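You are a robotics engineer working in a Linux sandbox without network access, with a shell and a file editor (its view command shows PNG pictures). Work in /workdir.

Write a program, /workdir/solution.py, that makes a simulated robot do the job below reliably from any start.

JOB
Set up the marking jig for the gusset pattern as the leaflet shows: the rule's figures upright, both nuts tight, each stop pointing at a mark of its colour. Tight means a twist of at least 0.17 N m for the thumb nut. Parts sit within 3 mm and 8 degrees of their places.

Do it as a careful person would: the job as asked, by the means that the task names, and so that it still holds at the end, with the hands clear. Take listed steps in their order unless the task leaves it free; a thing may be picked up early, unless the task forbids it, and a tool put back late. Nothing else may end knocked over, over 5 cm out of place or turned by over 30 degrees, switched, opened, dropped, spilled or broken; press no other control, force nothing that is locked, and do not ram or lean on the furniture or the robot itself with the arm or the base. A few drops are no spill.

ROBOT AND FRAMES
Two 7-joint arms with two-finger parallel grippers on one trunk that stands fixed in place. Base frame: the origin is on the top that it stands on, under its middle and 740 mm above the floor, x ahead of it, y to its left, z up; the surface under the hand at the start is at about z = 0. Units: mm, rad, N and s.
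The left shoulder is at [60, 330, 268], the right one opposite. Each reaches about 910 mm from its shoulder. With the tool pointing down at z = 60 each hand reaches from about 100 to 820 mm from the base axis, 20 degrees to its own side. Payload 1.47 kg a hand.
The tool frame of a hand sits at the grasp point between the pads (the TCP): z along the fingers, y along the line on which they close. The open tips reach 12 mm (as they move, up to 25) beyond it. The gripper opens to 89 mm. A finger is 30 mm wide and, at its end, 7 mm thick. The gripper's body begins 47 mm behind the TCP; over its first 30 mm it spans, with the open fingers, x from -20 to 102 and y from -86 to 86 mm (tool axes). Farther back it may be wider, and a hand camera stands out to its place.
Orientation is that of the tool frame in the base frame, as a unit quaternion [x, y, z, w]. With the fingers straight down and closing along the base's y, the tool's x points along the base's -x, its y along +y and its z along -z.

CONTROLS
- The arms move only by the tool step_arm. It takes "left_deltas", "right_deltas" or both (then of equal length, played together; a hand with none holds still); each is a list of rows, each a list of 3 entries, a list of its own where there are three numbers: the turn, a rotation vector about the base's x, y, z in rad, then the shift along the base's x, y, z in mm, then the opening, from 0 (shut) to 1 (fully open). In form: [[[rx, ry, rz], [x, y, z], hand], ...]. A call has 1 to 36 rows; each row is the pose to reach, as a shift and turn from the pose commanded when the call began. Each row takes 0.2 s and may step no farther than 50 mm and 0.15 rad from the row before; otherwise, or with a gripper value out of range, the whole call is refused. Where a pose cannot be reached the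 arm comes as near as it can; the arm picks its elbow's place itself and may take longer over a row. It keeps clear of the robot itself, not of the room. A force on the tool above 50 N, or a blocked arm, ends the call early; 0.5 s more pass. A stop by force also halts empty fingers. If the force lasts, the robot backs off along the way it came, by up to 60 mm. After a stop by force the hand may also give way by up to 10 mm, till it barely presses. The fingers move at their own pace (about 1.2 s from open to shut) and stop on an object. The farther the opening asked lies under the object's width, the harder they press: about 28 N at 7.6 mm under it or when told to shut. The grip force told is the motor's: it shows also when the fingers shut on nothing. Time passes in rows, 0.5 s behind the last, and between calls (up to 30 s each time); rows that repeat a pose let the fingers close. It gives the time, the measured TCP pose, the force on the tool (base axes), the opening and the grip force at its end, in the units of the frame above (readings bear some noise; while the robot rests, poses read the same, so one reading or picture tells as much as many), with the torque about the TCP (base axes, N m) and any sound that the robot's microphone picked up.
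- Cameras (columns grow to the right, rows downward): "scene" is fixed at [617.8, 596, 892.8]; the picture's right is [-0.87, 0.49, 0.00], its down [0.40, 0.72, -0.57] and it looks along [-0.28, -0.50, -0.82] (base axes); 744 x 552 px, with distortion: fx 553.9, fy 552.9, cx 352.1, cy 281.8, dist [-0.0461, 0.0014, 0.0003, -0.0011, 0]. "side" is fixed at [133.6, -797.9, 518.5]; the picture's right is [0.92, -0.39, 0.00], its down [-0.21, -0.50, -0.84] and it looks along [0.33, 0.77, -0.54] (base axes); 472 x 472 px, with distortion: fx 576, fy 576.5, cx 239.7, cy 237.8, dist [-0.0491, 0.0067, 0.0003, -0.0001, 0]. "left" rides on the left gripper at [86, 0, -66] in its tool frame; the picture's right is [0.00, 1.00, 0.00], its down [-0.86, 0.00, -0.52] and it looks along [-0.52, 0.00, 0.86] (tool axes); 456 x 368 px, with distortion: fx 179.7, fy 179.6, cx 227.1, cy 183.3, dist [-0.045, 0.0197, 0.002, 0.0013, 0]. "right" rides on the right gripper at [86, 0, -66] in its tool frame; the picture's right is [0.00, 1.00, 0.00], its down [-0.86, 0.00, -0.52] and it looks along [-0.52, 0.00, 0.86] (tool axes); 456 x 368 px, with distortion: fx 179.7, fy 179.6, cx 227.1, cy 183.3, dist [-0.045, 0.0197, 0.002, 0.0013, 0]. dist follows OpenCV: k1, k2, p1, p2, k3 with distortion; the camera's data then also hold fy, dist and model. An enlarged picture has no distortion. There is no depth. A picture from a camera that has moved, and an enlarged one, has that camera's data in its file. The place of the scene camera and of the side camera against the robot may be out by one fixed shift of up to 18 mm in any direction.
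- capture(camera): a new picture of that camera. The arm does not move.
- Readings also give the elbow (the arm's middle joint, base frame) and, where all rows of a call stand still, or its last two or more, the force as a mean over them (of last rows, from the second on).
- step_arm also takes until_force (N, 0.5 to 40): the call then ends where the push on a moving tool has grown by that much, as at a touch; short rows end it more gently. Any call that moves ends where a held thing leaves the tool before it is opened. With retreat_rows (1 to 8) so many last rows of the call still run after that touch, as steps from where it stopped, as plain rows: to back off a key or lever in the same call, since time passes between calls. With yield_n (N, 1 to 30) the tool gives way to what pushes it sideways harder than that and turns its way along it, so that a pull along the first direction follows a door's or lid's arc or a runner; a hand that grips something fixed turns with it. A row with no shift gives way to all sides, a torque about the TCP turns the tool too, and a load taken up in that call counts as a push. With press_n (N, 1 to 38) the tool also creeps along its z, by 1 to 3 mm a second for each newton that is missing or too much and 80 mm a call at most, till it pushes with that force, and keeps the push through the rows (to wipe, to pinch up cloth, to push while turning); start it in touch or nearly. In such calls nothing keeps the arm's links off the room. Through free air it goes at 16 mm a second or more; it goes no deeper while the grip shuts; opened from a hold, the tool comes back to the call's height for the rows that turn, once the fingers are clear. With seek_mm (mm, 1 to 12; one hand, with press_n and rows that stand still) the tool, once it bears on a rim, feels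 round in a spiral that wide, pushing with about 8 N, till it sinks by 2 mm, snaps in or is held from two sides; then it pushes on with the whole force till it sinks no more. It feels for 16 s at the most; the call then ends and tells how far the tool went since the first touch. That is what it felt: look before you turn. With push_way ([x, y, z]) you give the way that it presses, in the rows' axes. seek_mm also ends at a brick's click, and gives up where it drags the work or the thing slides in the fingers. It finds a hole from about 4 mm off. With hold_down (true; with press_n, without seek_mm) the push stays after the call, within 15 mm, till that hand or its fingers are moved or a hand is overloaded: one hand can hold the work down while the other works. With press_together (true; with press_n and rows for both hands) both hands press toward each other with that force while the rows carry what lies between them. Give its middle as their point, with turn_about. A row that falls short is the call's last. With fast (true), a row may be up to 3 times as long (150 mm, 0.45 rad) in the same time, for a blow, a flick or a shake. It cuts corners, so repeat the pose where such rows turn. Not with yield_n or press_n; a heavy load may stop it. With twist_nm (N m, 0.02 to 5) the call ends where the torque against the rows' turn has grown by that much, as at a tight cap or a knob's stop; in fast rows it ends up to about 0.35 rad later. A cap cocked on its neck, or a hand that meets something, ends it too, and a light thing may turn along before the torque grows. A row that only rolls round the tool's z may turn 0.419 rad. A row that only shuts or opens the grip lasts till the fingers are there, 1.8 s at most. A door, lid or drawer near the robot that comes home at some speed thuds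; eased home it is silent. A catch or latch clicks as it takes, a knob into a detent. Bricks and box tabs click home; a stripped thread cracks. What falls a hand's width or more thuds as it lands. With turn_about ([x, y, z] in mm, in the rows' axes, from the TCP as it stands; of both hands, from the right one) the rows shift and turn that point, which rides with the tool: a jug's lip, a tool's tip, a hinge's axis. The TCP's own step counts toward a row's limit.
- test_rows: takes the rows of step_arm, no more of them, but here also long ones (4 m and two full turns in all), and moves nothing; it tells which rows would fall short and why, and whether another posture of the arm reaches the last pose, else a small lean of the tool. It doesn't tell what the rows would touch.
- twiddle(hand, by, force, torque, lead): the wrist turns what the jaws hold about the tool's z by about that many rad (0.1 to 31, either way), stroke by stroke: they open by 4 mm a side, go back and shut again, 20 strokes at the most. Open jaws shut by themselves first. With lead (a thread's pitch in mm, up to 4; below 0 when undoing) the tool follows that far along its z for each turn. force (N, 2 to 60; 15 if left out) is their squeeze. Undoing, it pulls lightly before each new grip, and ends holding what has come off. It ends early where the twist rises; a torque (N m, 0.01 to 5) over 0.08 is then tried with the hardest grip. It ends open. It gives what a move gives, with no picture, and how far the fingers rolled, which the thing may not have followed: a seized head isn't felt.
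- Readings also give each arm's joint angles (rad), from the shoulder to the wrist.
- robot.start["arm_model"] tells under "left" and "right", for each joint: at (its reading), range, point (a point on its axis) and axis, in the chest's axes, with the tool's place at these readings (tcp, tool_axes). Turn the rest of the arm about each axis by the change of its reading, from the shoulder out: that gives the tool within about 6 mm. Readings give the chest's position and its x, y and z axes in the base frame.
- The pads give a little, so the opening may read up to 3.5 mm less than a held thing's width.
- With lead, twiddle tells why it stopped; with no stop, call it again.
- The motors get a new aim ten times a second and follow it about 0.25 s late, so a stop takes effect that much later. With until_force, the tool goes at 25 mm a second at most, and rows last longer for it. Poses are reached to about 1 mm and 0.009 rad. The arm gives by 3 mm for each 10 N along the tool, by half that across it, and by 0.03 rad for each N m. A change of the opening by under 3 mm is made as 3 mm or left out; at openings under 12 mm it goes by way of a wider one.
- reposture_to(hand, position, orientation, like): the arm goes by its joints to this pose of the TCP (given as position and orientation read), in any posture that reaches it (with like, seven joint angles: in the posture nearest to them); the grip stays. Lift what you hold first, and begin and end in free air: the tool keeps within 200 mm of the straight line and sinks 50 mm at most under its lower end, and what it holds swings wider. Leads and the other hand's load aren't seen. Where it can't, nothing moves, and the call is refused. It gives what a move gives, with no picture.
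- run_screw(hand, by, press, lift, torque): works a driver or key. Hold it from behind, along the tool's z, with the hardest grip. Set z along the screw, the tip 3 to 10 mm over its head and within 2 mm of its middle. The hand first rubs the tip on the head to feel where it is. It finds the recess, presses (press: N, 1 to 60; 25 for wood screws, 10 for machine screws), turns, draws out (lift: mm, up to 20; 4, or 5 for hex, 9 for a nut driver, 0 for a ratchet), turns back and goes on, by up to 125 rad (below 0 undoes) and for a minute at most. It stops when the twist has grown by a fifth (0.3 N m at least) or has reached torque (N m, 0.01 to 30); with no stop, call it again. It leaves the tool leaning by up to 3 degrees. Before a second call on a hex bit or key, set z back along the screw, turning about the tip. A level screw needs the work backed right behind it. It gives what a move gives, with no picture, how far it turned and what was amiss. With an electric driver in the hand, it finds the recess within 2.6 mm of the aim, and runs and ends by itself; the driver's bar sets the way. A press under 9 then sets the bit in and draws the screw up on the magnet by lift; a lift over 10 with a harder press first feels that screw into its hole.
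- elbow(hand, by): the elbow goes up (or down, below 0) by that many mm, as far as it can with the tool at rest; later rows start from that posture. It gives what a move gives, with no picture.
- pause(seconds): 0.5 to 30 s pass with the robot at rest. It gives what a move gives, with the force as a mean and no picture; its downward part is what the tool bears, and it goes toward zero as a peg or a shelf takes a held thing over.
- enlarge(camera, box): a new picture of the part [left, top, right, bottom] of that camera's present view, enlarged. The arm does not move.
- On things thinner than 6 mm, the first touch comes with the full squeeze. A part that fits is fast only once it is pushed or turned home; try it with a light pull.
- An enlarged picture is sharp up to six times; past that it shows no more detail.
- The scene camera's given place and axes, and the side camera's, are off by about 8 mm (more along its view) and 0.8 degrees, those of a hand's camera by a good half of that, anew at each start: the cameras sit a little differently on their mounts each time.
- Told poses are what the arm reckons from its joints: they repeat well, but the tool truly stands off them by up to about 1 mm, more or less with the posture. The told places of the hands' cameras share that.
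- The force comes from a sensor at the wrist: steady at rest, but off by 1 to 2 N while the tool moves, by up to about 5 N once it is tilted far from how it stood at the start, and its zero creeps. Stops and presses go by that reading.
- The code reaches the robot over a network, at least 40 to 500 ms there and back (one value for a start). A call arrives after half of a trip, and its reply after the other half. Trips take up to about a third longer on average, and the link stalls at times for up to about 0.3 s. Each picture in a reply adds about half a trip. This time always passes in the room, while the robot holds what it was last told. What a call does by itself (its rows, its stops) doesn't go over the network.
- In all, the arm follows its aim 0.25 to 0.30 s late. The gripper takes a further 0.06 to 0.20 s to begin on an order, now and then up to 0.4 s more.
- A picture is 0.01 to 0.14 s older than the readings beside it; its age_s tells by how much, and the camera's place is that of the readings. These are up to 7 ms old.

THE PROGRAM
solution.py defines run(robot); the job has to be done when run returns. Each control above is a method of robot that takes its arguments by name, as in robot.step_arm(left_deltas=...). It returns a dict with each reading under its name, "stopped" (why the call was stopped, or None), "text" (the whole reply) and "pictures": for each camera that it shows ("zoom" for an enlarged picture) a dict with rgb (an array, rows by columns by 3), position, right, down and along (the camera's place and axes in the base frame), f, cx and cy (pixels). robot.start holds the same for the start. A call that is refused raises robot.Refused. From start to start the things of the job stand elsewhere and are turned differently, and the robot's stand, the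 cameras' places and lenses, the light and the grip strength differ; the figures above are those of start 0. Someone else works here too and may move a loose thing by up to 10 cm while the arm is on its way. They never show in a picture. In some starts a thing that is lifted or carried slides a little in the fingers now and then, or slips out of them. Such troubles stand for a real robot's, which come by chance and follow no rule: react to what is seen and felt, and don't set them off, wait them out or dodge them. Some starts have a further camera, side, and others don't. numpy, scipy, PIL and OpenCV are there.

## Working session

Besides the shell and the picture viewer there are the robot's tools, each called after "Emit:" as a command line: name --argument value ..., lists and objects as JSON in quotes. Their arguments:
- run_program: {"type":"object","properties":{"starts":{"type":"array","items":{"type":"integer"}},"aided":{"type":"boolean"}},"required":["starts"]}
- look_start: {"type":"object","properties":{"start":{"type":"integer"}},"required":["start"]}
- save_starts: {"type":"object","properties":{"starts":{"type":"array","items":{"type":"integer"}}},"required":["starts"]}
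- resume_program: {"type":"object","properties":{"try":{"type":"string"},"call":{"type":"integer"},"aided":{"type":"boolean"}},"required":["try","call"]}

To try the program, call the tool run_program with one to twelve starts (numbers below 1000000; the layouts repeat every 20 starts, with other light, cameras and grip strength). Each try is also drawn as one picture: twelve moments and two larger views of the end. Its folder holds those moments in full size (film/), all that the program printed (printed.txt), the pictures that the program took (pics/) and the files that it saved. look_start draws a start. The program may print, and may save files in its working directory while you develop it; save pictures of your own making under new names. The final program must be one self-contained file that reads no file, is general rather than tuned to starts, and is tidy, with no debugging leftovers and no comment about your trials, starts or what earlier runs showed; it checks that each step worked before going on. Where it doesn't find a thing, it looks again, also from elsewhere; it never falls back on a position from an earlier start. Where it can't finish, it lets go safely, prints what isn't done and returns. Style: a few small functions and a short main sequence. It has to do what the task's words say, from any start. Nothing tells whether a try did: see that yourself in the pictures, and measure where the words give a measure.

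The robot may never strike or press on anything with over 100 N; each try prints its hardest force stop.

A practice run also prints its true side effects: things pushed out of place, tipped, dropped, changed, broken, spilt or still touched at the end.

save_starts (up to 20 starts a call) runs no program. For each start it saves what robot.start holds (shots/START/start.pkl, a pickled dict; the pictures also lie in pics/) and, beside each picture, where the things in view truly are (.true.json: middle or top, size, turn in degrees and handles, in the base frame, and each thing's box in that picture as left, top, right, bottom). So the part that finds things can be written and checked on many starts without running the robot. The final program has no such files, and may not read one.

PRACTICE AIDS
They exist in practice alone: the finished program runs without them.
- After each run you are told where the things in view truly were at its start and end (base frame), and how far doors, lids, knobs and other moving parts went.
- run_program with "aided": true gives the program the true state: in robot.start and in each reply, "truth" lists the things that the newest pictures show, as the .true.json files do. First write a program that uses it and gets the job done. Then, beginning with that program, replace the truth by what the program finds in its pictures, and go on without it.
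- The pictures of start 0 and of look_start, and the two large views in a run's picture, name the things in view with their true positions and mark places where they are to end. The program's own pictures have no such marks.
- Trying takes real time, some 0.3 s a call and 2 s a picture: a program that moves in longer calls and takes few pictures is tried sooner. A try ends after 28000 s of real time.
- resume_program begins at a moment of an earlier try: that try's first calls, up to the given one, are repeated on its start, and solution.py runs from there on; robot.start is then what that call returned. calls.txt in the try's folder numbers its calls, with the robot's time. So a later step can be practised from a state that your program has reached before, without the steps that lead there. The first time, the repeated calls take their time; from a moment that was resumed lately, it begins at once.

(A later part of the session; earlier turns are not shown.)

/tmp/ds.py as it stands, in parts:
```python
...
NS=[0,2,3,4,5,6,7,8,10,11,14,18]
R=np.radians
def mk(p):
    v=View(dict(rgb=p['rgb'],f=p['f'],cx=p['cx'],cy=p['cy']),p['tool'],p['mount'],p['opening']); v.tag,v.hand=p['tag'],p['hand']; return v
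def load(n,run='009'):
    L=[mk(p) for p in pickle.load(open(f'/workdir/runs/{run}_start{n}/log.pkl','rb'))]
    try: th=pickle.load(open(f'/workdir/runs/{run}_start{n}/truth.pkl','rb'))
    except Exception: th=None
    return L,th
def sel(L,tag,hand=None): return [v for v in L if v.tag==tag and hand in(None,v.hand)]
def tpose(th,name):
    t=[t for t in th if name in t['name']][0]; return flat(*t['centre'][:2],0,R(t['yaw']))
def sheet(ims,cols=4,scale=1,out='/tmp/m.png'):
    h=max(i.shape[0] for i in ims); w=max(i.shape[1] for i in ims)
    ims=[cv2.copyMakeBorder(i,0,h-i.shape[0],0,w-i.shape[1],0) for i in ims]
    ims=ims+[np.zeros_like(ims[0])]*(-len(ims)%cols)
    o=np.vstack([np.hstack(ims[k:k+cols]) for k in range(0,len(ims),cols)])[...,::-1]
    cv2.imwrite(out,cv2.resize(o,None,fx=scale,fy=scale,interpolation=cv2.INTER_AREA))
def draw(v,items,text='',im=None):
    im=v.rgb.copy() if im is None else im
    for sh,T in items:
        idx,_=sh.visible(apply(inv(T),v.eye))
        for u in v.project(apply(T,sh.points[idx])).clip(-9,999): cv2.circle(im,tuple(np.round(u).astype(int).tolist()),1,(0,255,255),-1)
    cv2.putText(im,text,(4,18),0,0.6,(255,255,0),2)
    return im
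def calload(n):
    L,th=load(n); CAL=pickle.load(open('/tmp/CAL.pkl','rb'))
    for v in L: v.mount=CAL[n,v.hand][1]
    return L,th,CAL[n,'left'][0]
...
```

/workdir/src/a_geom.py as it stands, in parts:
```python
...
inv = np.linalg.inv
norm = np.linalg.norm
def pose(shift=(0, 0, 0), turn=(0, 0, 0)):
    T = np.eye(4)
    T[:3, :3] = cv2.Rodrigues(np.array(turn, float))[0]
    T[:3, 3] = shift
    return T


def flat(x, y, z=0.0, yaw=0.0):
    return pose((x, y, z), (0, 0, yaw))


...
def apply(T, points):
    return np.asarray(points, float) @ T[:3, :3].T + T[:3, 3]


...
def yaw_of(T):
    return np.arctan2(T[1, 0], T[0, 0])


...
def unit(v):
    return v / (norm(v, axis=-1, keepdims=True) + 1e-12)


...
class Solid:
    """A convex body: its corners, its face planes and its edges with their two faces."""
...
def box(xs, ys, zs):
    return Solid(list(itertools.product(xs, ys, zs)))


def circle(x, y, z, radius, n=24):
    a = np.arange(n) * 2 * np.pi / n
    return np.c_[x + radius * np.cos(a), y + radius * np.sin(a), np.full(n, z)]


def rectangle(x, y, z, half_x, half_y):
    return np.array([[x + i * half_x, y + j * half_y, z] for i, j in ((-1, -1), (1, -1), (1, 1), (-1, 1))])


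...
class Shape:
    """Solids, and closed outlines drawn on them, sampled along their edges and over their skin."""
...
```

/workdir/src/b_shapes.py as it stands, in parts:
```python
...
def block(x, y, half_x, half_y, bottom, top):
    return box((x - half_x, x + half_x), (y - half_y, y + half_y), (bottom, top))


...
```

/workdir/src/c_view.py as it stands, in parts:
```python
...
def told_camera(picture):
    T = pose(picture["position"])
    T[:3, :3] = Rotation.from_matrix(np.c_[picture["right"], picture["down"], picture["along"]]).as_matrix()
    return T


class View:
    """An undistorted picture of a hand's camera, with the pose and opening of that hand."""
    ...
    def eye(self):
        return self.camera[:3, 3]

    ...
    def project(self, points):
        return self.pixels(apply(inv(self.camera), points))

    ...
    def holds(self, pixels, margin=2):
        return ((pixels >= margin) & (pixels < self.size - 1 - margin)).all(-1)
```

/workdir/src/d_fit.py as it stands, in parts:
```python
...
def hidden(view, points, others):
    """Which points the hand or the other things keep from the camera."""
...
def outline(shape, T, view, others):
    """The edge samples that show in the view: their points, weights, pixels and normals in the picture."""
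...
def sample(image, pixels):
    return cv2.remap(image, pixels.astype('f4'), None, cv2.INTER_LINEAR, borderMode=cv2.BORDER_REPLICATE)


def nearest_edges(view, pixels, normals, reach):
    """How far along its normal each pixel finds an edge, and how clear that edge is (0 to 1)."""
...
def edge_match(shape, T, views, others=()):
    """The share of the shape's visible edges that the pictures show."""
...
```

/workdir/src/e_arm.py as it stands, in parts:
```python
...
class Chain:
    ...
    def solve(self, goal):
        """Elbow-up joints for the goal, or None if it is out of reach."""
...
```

View /tmp/m.png

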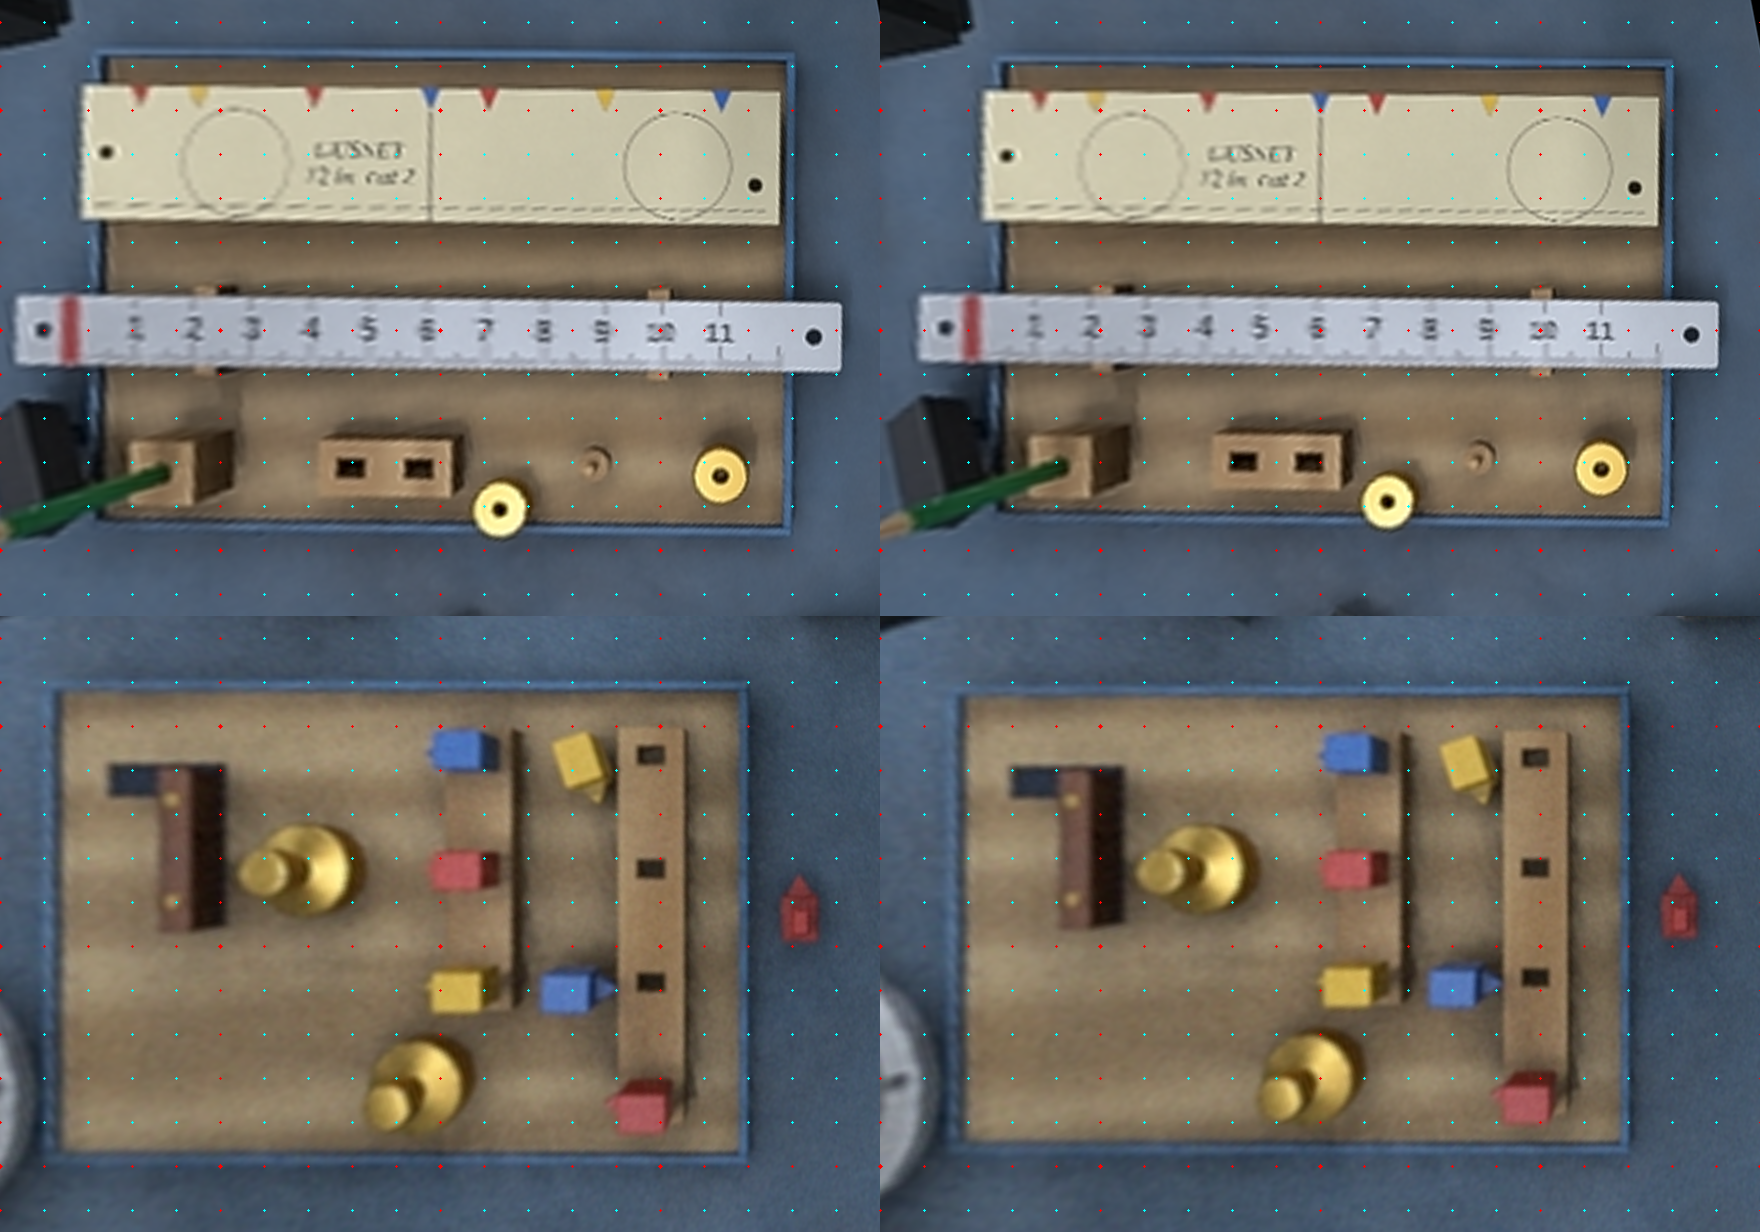

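```bash
cd /workdir && cat >> /tmp/ds.py <<'E'
from scipy.spatial import cKDTree
class O:
    def __init__(s,shape,pose): s.shape,s.pose=shape,pose
def shapefit(make,g,keys,items,spread,reaches=(3,2,1.5,1,1,.7,.7),gs=1.5):
    for r in reaches:
        sh=make(g); tree=cKDTree(sh.points); dP=[]
        for k in keys:
            s2=make({**g,k:g[k]+.01}); j=cKDTree(np.c_[s2.points,abs(s2.tangents)]).query(np.c_[sh.points,abs(sh.tangents)])[1]
            d=(s2.points[j]-sh.points)/.01; d[norm(d,axis=1)>3]=0; dP.append(d)
        H=np.eye(len(keys))/gs**2; b=np.zeros(len(keys))
        for it in items:
            it[0]=T=fit(sh,it[0],it[1],spread,it[2],reaches=(r,r)); rows=[]
            A=np.eye(4); A[:3,3]=apply(T,sh.centre)
            for v in it[1]:
                P,w,px,n=outline(sh,T,v,it[2])
                if len(P)<8: continue
                sc=v.f/norm(apply(T,P)-v.eye,axis=1); off,m=nearest_edges(v,px,n,max(1.5,r*sc.mean())); idx=tree.query(P)[1]
                cols=[apply(T,P+.01*d[idx]) for d in dP]+[apply(A@pose(e[:3],R(e[3:]))@inv(A)@T,P) for e in np.diag(spread)*.01]
                Jm=np.array([((v.project(c)-px)*n).sum(1)/.01/sc for c in cols]).T
                rows.append(np.c_[Jm,off/sc,w*m/(1+(off/sc/(r/3))**2)])
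            M=np.vstack(rows); Jm,e,w=M[:,:-2],M[:,-2],M[:,-1]; Hh=(Jm.T*w)@Jm; bb=(Jm.T*w)@e; k=len(keys)
            K=Hh[:k,k:]@inv(Hh[k:,k:]+np.eye(6)); H+=Hh[:k,:k]-K@Hh[k:,:k]; b+=bb[:k]-K@bb[k:]
        for k,d in zip(keys,np.linalg.solve(H,b)): g[k]+=d
    print({k:round(float(g[k]),2) for k in keys},np.round([edge_match(sh,it[0],it[1],it[2]) for it in items],2))
    return make(g)
E
cat > /tmp/t3.py <<'E'
exec(open('/tmp/ds.py').read())
D={n:calload(n) for n in NS}
def tr(g): return [box((-g['a'],g['a']),(-g['b'],g['b']),(0,7))]+[block(0,s*(g['b']-g['w']/2),g['a'],g['w']/2,0,g['h']) for s in(-1,1)]+[block(s*(g['a']-g['w']/2),0,g['w']/2,g['b'],0,g['h']) for s in(-1,1)]
def left(g):
    return Shape(tr(g)+[block(g['px'],g['py'],g['ph'],g['ph'],7,g['pz']),block(g['fx'],g['fy'],g['fa'],g['fb'],7,g['fz'])]+[block(s*g['sx'],g['sy'],g['sa'],g['sb'],7,21) for s in(-1,1)],[rectangle(g['fx']+s*15,g['fy'],g['fz'],6.4,4.4) for s in(-1,1)],spacing=3)
g=dict(a=159,b=109,w=4,h=11,px=-110,py=-78,ph=14,pz=31,fx=-20,fy=-78,fa=30,fb=13,fz=21,sx=100,sy=-18,sa=5,sb=20)
items=[]
for n in NS:
    L,th,J=D[n]; F=tpose(th,'rule'); oth=[O(Shape([block(0,0,180,15,21,24),block(0,78,152.4,29,21,23)]),F)]
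    items.append([fit(left(g),F@flat(0,18),sel(L,'tray','left'),(4,4,0,0,0,1),oth,5),sel(L,'tray','left'),oth])
sh=shapefit(left,g,list(g),items,(4,4,.3,.1,.1,1)); ims=[draw(it[1][1],[(sh,it[0])]) for it in items[:2]]
TR={(n,'left'):it[0] for n,it in zip(NS,items)}
print([(inv(it[0])@tpose(D[n][1],'rule'))[:2,3].round(1).tolist() for n,it in zip(NS,items)])
def right(g):
    return Shape(tr(g)+[block(g['x0'],g['y0'],g['a0'],g['b0'],7,g['z']),block(g['x1'],g['y1'],g['a0'],g['b1'],7,g['z'])],[rectangle(g['x0'],g['y0']+k,g['z'],6.4,4.4) for k in(-50,0,50)]+[rectangle(g['x1'],g['y1']+k,g['z'],6.4,4.4) for k in(-75,-25,25,75)],spacing=3)
g=dict(a=159,b=109,w=4,h=11,x0=37,y0=25,a0=14.5,b0=62,z=21,x1=114,y1=0,b1=87)
items=[]
for n in NS:
    L,th,J=D[n]; vs=sel(L,'tray','right'); sh=right(g); c=[]
    for t in th:
        if 'stop' in t['name'] and t['foot_top_z'][0]==9 and t['tilt']==0:
            S=flat(*t['centre'][:2],0,R(t['yaw']))@flat(0,4.5,0,R(90))
            c+=[S@flat(-x,-y) for x,y in[(37,-25),(37,25),(37,75),(114,-75),(114,-25),(114,25),(114,75)]]; break
    c=[fit(sh,T,vs,(4,4,0,0,0,1),(),5,(3,2,1)) for T in c]; T=max(c,key=lambda T:edge_match(sh,T,vs))
    items.append([T,vs,()])
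sh=shapefit(right,g,list(g),items,(4,4,.3,.1,.1,1)); ims+=[draw(it[1][1],[(sh,it[0])]) for it in items[:2]]
TR.update({(n,'right'):it[0] for n,it in zip(NS,items)}); pickle.dump(TR,open('/tmp/TR.pkl','wb'))
print([(it[0][:2,3].round().tolist(),round(np.degrees(yaw_of(it[0])))) for it in items])
L6=[mk(p) for p in pickle.load(open('/workdir/runs/006_start15/log.pkl','rb'))]
ims+=[L6[i].rgb for i in(9,33,8,32)]+[v.rgb for v in sel(D[3][0],'survey','left')]
sheet(ims,4)
E
python3 /tmp/t3.py
```

```text
{'a': 159.96, 'b': 109.46, 'w': 3.4, 'h': 9.42, 'px': -109.93, 'py': -78.54, 'ph': 13.62, 'pz': 30.91, 'fx': -19.81, 'fy': -78.68, 'fa': 29.41, 'fb': 12.58, 'fz': 20.78, 'sx': 100.01, 'sy': -18.52, 'sa': 4.57, 'sb': 19.82} [0.68 0.79 0.72 0.81 0.71 0.82 0.76 0.84 0.84 0.77 0.75 0.81]
[[0.4, -18.6], [-0.5, -19.3], [-1.3, -19.3], [-0.1, -18.5], [2.1, -19.0], [-0.9, -18.6], [-0.3, -19.1], [0.1, -18.5], [0.1, -19.1], [0.5, -19.5], [0.9, -19.5], [0.8, -19.2]]
{'a': 159.22, 'b': 109.48, 'w': 3.67, 'h': 11.56, 'x0': 37.55, 'y0': 25.02, 'a0': 14.48, 'b0': 62.49, 'z': 20.9, 'x1': 113.62, 'y1': 0.17, 'b1': 87.45} [0.75 0.75 0.72 0.73 0.72 0.77 0.72 0.7  0.8  0.77 0.59 0.82]
[([378.0, -313.0], -3), ([340.0, -239.0], 9), ([365.0, -90.0], 10), ([350.0, -326.0], 9), ([364.0, -349.0], 11), ([346.0, -281.0], -6), ([379.0, -502.0], 7), ([310.0, -273.0], -6), ([328.0, -136.0], -1), ([343.0, -278.0], -5), ([389.0, -160.0], -2), ([380.0, -154.0], 0)]
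```

View /tmp/m.png

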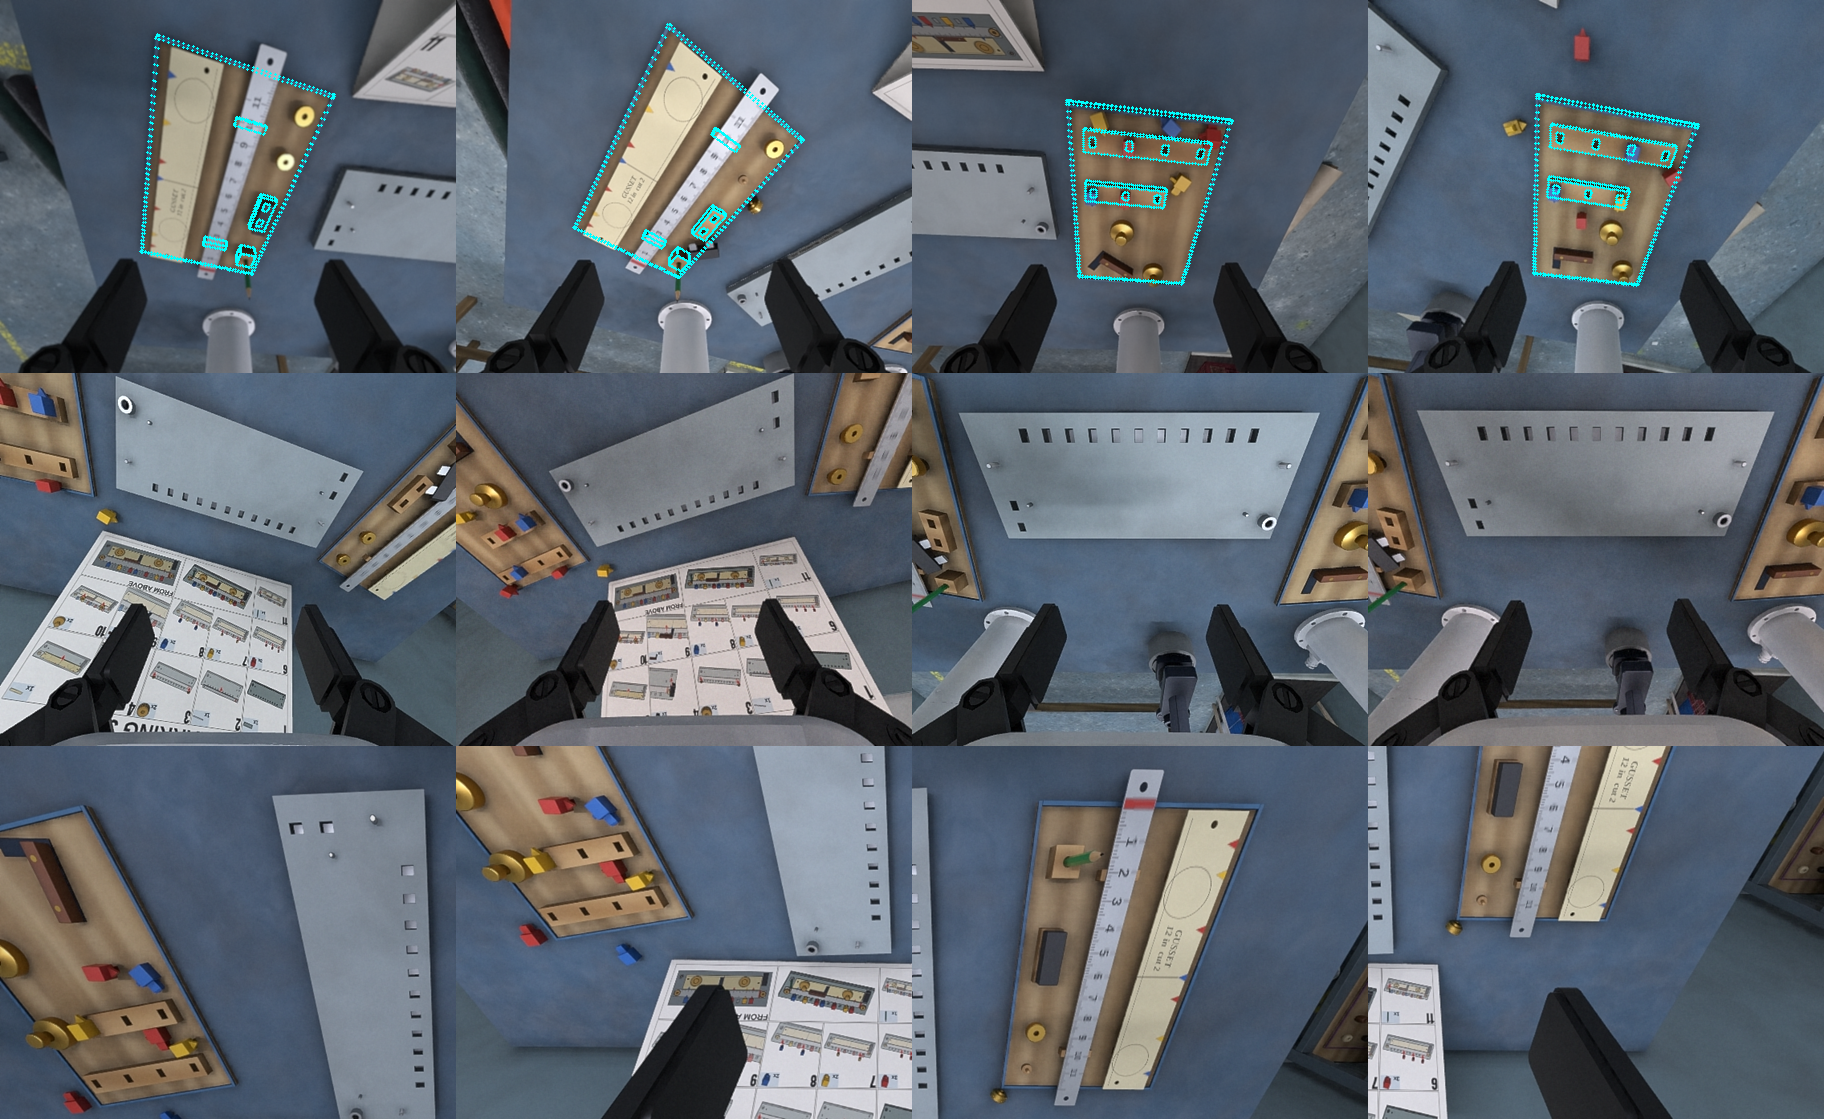

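```bash
cd /workdir && cat > /tmp/t4.py <<'E'
exec(open('/tmp/ds.py').read())
D={n:calload(n) for n in NS}
def leaf(g): return Shape([Solid([(x,s*g['w'],z) for s in(-1,1) for x,z in((0,g['z0']),(g['d'],g['h']),(g['d']+2,g['h']-1),(2,g['z0']-1))])],spacing=5)
g=dict(w=192,d=150,h=270,z0=3); items=[]
for n in NS:
    L,th,J=D[n]; s=pickle.load(open(f'/workdir/shots/{n}/start.pkl','rb')); p=s['pictures']['scene']
    vs=sel(L,'survey'); sh=leaf(g); best=[]
    for x in range(470,620,20):
        for y in range(-190,290,20):
            T=flat(x,y); px=[(v,v.project(apply(T,[(5,u,10) for u in range(-180,181,30)]+[(-10,u,0) for u in range(-180,181,30)]+[(10,s*210,20) for s in(-1,1)]*3))) for v in vs]
            w=np.r_[np.ones(13),-np.ones(19)]; val=np.zeros(32); c=np.zeros(32)
            for v,q in px:
                ok=v.holds(q); val+=ok*np.minimum(sample(v.smooth,q[None])[0][:,0],150); c+=ok
            best.append(((val/np.maximum(c,1))@w if c.min()>0 else -1e9,x,y))
    _,x,y=max(best); T=fit(sh,flat(x,y),vs,(10,10,0,0,0,1),(),20,(5,3,2))
    items.append([T,vs,()])
sh=shapefit(leaf,g,['w','d','z0'],items,(4,4,0,0,0,1),(6,5,4,3,2,2,1.5),gs=5)
print([(it[0][:2,3].round().tolist(),round(np.degrees(yaw_of(it[0])),1)) for it in items])
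ims=[]
for n,it in list(zip(NS,items))[:4]:
    p=pickle.load(open(f'/workdir/shots/{n}/start.pkl','rb'))['pictures']['scene']; v=View(p,told_camera(p),np.eye(4),88); im=draw(v,[(sh,it[0])]); ims.append(im[:,:456])
    
ims+=[draw(it[1][k],[(sh,it[0])]) for it in items[:2] for k in(1,7)]
sheet(ims,4)
E
python3 /tmp/t4.py
```

```text
{'w': 191.52, 'd': 153.48, 'z0': 4.83} [0.78 0.59 0.7  0.61 0.39 0.73 0.81 0.79 0.74 0.76 0.47 0.69]
[([565.0, 42.0], np.float64(1.8)), ([571.0, 78.0], np.float64(-1.1)), ([579.0, 216.0], np.float64(-1.5)), ([558.0, 127.0], np.float64(0.7)), ([564.0, 78.0], np.float64(-2.0)), ([560.0, -17.0], np.float64(-1.1)), ([569.0, -181.0], np.float64(1.5)), ([508.0, 80.0], np.float64(-1.4)), ([517.0, 221.0], np.float64(-0.3)), ([523.0, 90.0], np.float64(-0.0)), ([574.0, 160.0], np.float64(-0.5)), ([573.0, 189.0], np.float64(0.2))]
```

View /tmp/m.png

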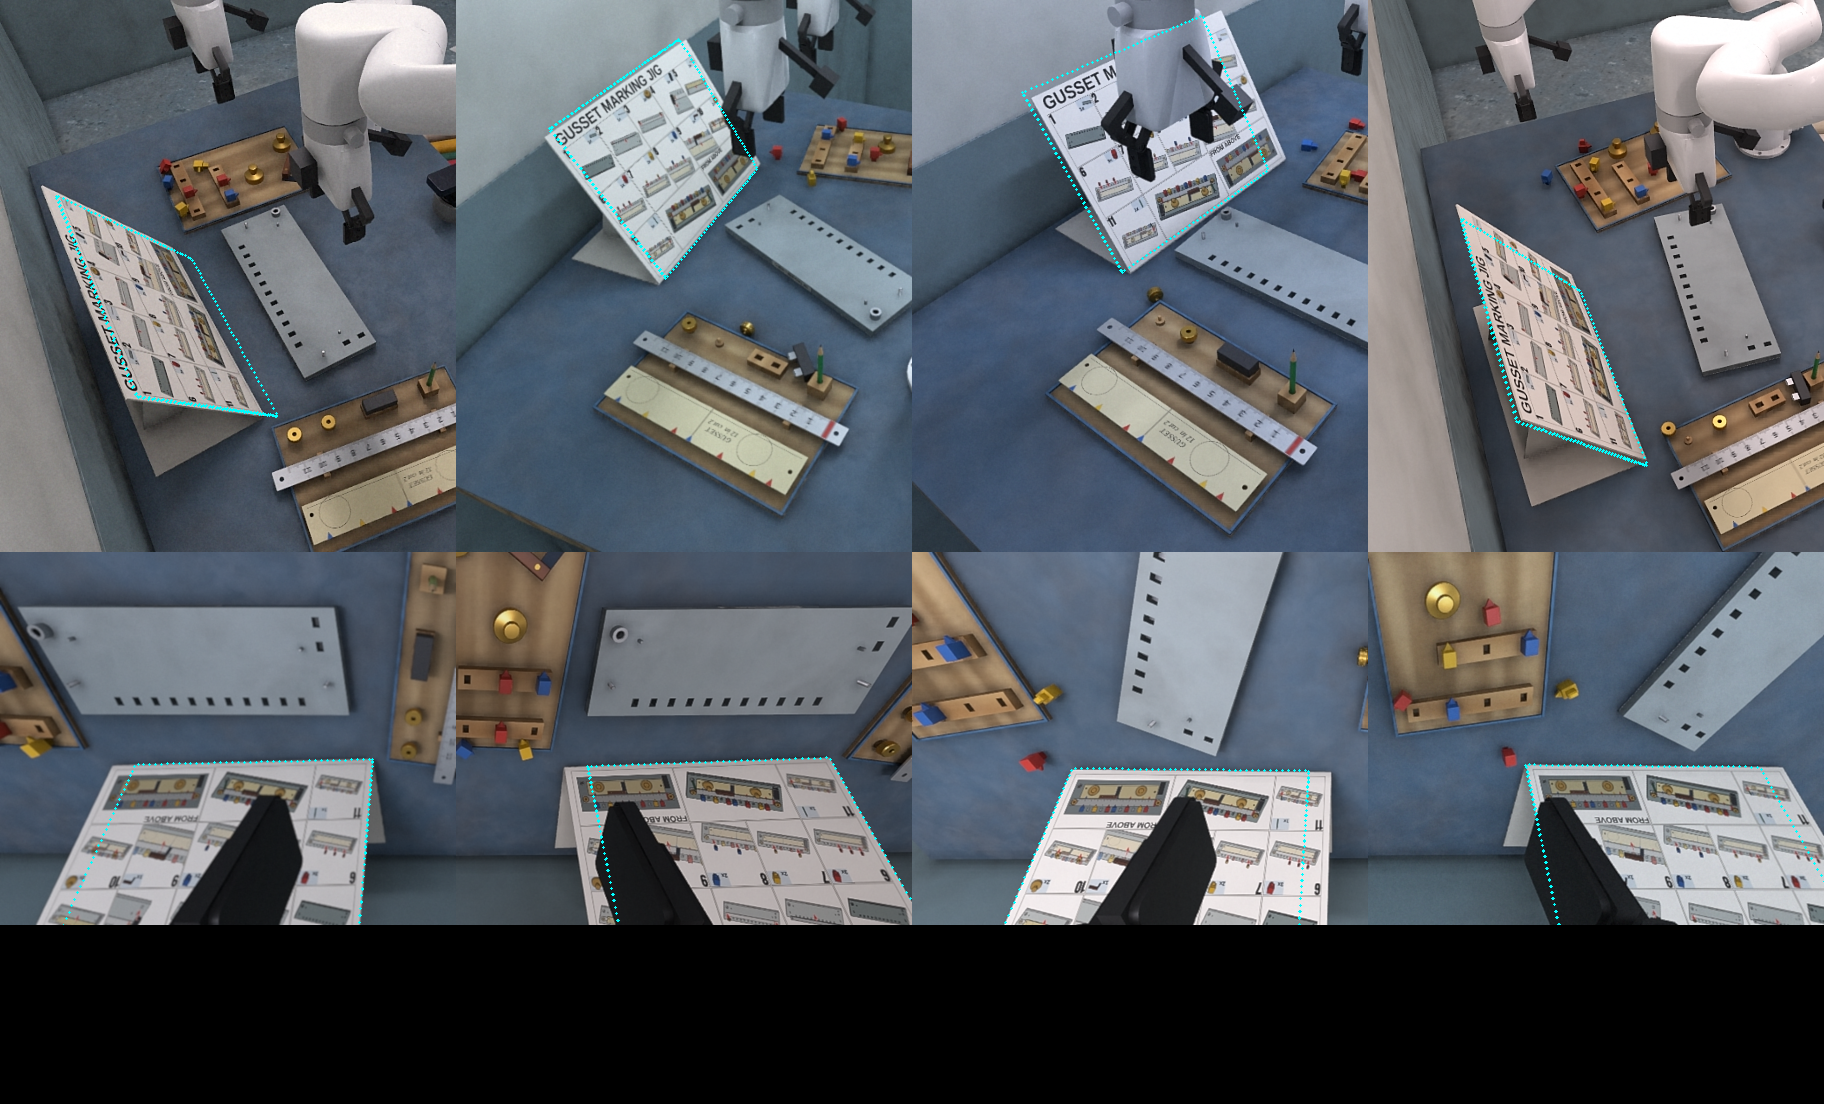

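```bash
cd /workdir && sed -i 's/g=dict(w=192,d=150,h=270,z0=3)/g=dict(w=210,d=153,h=270,z0=4)/; s/s\*210,20/s*228,20/; s/range(-180,181,30)\]+\[(-10,u,0) for u in range(-180,181,30)/range(-198,199,33)]+[(-10,u,0) for u in range(-180,181,30)/; /^ims=\[\]/,$d' /tmp/t4.py && echo "pickle.dump({n:it[0] for n,it in zip(NS,items)},open('/tmp/LF.pkl','wb'))" >> /tmp/t4.py && python3 /tmp/t4.py
cat > /tmp/t5.py <<'E'
exec(open('/tmp/ds.py').read())
D={n:calload(n) for n in NS}
ims=[]
for n in (0,2,3,4,6,14):
    L,th,J=D[n]
    ims+=[sel(L,'thumb nut')[1].rgb,sel(L,'end fence')[0].rgb,sel(L,'try square')[1].rgb,sel(L,'brass weight')[2].rgb,sel(L,'short pencil')[2].rgb,sel(L,'yellow notch stop')[0].rgb,sel(L,'blue notch stop')[5].rgb,sel(L,'red notch stop')[4].rgb]
sheet(ims,8,.52)
E
python3 /tmp/t5.py
```

```text
{'w': 209.95, 'd': 153.77, 'z0': 5.34} [0.69 0.89 0.9  0.9  0.68 0.95 0.94 0.96 0.94 0.87 0.8  0.92]
[([570.0, 23.0], np.float64(1.0)), ([571.0, 97.0], np.float64(-1.0)), ([578.0, 198.0], np.float64(-1.5)), ([554.0, 107.0], np.float64(2.3)), ([566.0, -20.0], np.float64(-0.8)), ([559.0, -36.0], np.float64(-1.0)), ([569.0, -200.0], np.float64(1.5)), ([507.0, 62.0], np.float64(-1.5)), ([516.0, 203.0], np.float64(-0.3)), ([523.0, 71.0], np.float64(0.3)), ([572.0, 171.0], np.float64(0.1)), ([573.0, 170.0], np.float64(0.1))]
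```

View /tmp/m.png

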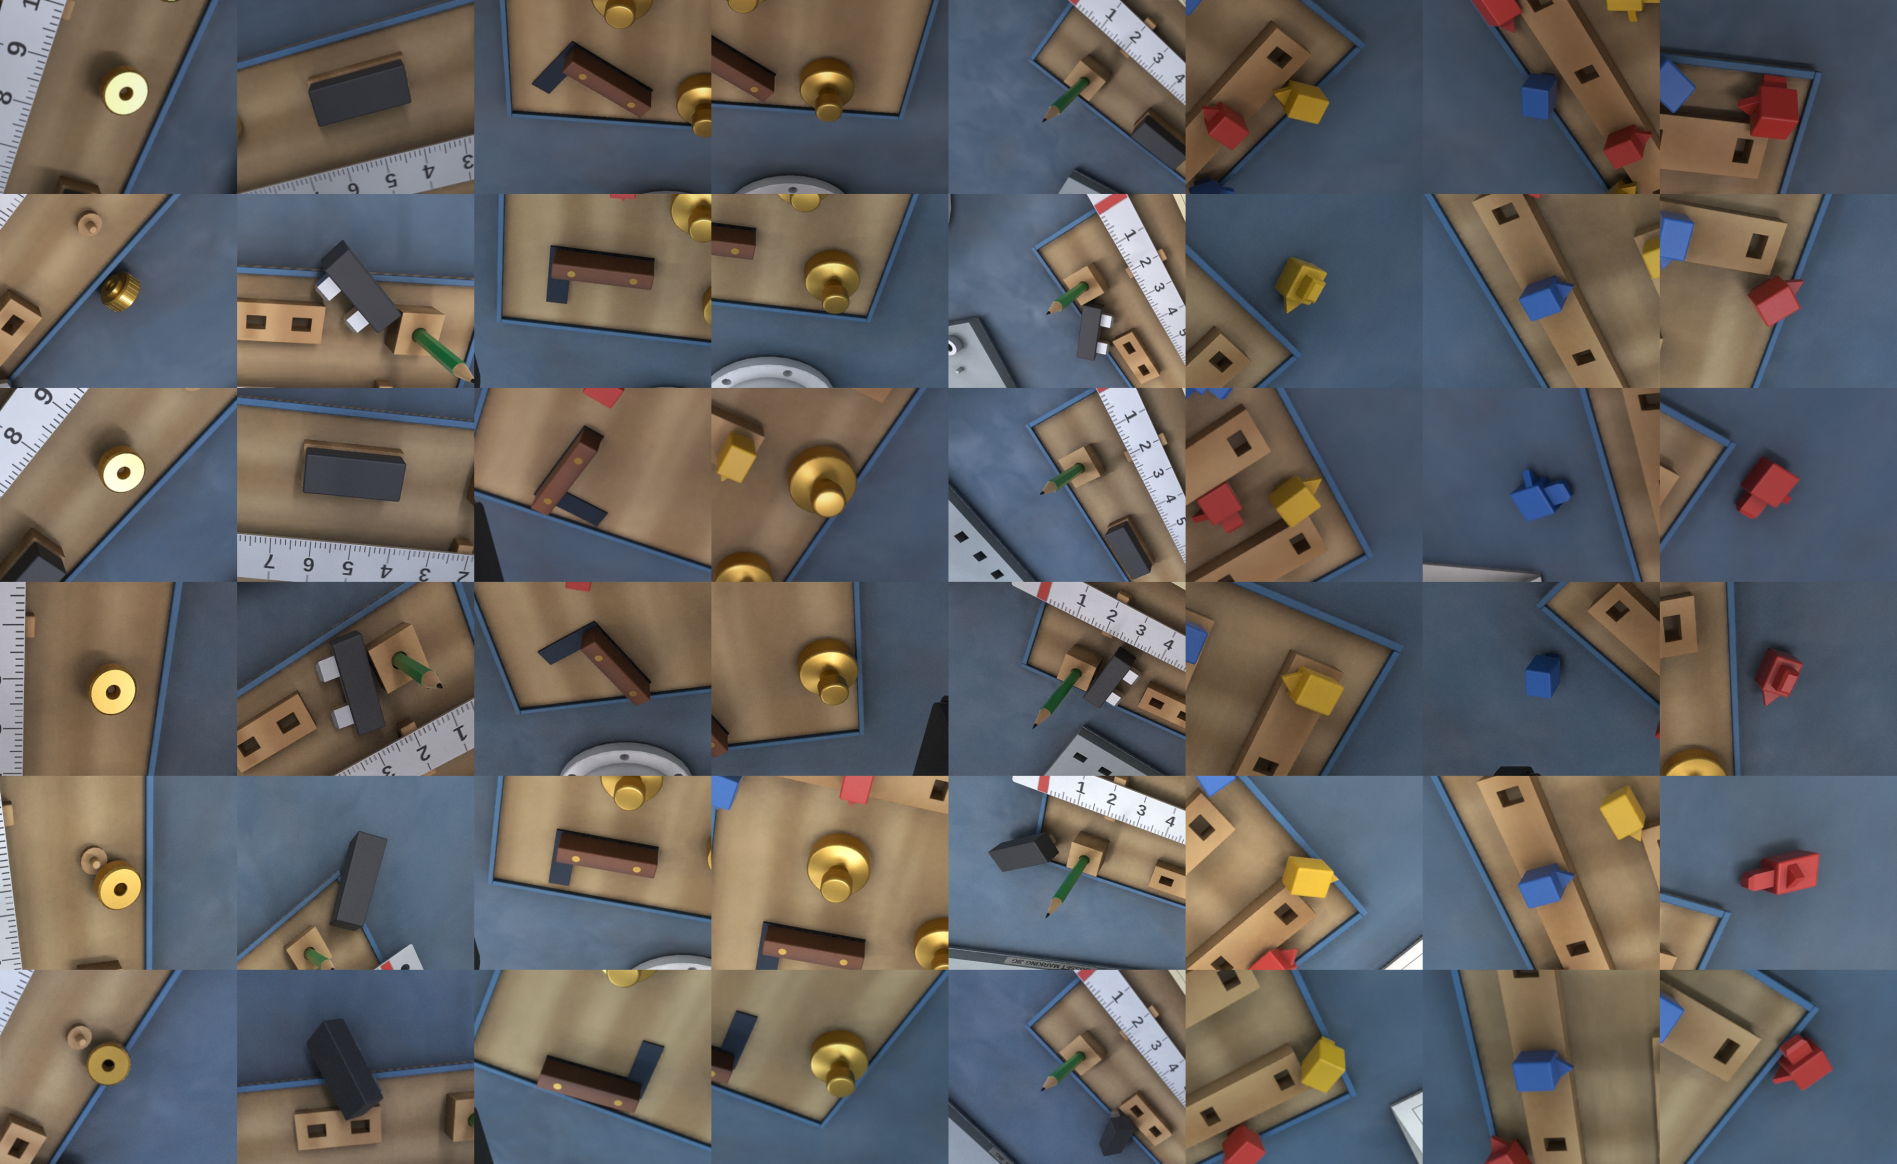

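```bash
cd /workdir && cat > /tmp/t6.py <<'E'
exec(open('/tmp/ds.py').read())
TR=pickle.load(open('/tmp/TR.pkl','rb')); LF=pickle.load(open('/tmp/LF.pkl','rb')); rng=np.random.default_rng(0)
S={}
def add(k,v,P,w):
    px=v.project(P); px=px[v.holds(px)&~hidden(v,P,())]
    if len(px): S.setdefault(k,[]).append(sample(v.smooth,px[None])[0]/w)
def U(F,xs,ys,z,n=20): return apply(F,np.c_[rng.uniform(*xs,n),rng.uniform(*ys,n),np.full(n,z)])
for n in NS:
    L,th,J=calload(n); W={}
    for h in('left','right'):
        c=np.vstack([sample(v.smooth,(p:=v.project(U(J,(-130,130),(-60,35),20,200)))[v.holds(p)][None])[0] for v in sel(L,'jig',h)]); W[h]=np.median(c,0)
    print(n,W['left'].round(),W['right'].round(),end='; ')
    for v in L:
        w=W[v.hand]; F=tpose(th,'rule')
        if v.tag in('survey','tray','jig'):
            add('jig',v,U(J,(-130,130),(-60,35),20),w); add('rule',v,U(F,(-140,140),(6,9),24),w); add('pattern',v,U(F,(10,80),(60,90),23),w)
            add('table',v,U(J,(-150,150),(-100,-90),0),w); add('wood',v,U(F,(-80,80),(22,36),7),w); add('leaflet',v,U(LF[n],(2,3),(-190,190),9),w)
            add('band',v,U(F,(-158,-155),(-10,10),24,5),w)
        else:
            add('rim',v,U(TR[n,v.hand],(-150,150),(-108,-107),11),w); add('rim',v,U(TR[n,v.hand],(157,158),(-100,100),11),w)
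        for t in th:
            if t['name']==v.tag:
                c=np.array(t['centre']); k=t['name'].split()[0]
                if norm(v.project(c)-v.size/2)>90: continue
                if k=='try':
                    Q=flat(*c[:2],7,R(t['yaw'])); add('stock',v,U(Q,(-10,10),(16,22),15),w); add('blade',v,U(Q,(-35,-25),(-24,-12),2),w)
                else:
                    r={'thumb':(5,9),'brass':(0,14),'short':(0,1.5),'end':(0,7)}.get(k,(0,4.5)); d=unit(rng.normal(size=(30,3))); d-=np.outer(d@unit(c-v.eye),unit(c-v.eye))
                    if 'stop' in t['name'] and t['tilt']==0: c=c+(0,0,6)
                    add(k,v,c+unit(d)*rng.uniform(*r,(30,1))+(0,0,3*(k=='thumb')-6*(k=='brass')),w)
print()
im=np.full((900,1500,3),40,'u1')
for k,c in S.items():
    c=np.vstack(c); S[k]=c; l=np.log(c+.04); f=np.c_[l[:,0]-l[:,1],l[:,2]-l[:,1],l.mean(1)]
    q=np.percentile(f,[5,50,95],axis=0).round(2); print(k.ljust(8),len(c),'rg',q[:,0],'bg',q[:,1],'lum',q[:,2])
    col=tuple(int(a) for a in rng.integers(70,255,3))
    for a in f[rng.permutation(len(f))[:700]]:
        cv2.circle(im,(int(300+a[0]*330),int(280-a[1]*330)),1,col,-1); cv2.circle(im,(int(1330+a[2]*200),int(280-a[1]*330)),1,col,-1)
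    a=q[1]; cv2.putText(im,k,(int(300+a[0]*330),int(280-a[1]*330)),0,.5,(255,255,255),1); cv2.putText(im,k,(int(1330+a[2]*200),int(280-a[1]*330)),0,.5,(255,255,255),1)
cv2.imwrite('/tmp/m.png',im); pickle.dump(S,open('/tmp/S.pkl','wb'))
E
python3 /tmp/t6.py
```

```text
0 [134. 143. 153.] [121. 126. 133.]; 2 [149. 158. 166.] [124. 138. 148.]; 3 [143. 154. 168.] [122. 129. 139.]; 4 [130. 135. 141.] [113. 120. 125.]; 5 [176. 176. 177.] [147. 153. 155.]; 6 [158. 169. 176.] [150. 161. 166.]; 7 [146. 154. 154.] [120. 130. 133.]; 8 [145. 157. 169.] [117. 131. 141.]; 10 [150. 168. 185.] [137. 150. 166.]; 11 [143. 151. 148.] [112. 124. 127.]; 14 [132. 145. 160.] [131. 150. 161.]; 18 [135. 147. 159.] [117. 131. 145.]; 
jig      2953 rg [-0.01  0.    0.01] bg [-0.01  0.    0.01] lum [-0.08  0.08  0.23]
table    2522 rg [-0.12 -0.1   0.  ] bg [0.01 0.12 0.14] lum [-0.59 -0.38  0.13]
rule     1245 rg [0.03 0.04 0.05] bg [-0.01 -0.    0.01] lum [-0.02  0.19  0.37]
leaflet  1664 rg [0.06 0.08 0.09] bg [-0.05 -0.05 -0.04] lum [0.1  0.25 0.4 ]
pattern  1212 rg [0.08 0.1  0.11] bg [-0.21 -0.2  -0.19] lum [0.1  0.24 0.36]
wood     1238 rg [0.09 0.22 0.24] bg [-0.31 -0.29 -0.06] lum [-0.44 -0.27  0.04]
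band     255 rg [0.36 0.74 0.95] bg [-0.06 -0.03  0.  ] lum [-0.49 -0.31 -0.12]
rim      3982 rg [-0.31 -0.21  0.05] bg [-0.01  0.2   0.24] lum [-0.98 -0.42 -0.21]
end      1080 rg [0.02 0.05 0.13] bg [-0.11  0.02  0.05] lum [-1.62 -0.79 -0.57]
short    1080 rg [-0.93 -0.67 -0.34] bg [-0.63 -0.57 -0.5 ] lum [-1.23 -1.04 -0.7 ]
thumb    1080 rg [0.06 0.26 0.32] bg [-0.79 -0.71 -0.25] lum [-1.   -0.3   0.45]
stock    720 rg [0.32 0.39 0.43] bg [-0.22 -0.17 -0.11] lum [-0.55 -0.34 -0.11]
blade    720 rg [-0.1  -0.08 -0.05] bg [0.15 0.17 0.19] lum [-0.98 -0.77 -0.45]
brass    2160 rg [0.11 0.29 0.49] bg [-1.47 -0.73 -0.47] lum [-1.15 -0.26  0.45]
red      3240 rg [0.76 0.94 1.23] bg [-0.21 -0.07 -0.03] lum [-1.12 -0.38 -0.11]
yellow   2160 rg [0.25 0.27 0.35] bg [-1.5  -0.98 -0.73] lum [-0.88 -0.06  0.12]
blue     2160 rg [-0.57 -0.35 -0.23] bg [0.37 0.44 0.55] lum [-1.01 -0.28 -0.04]
```

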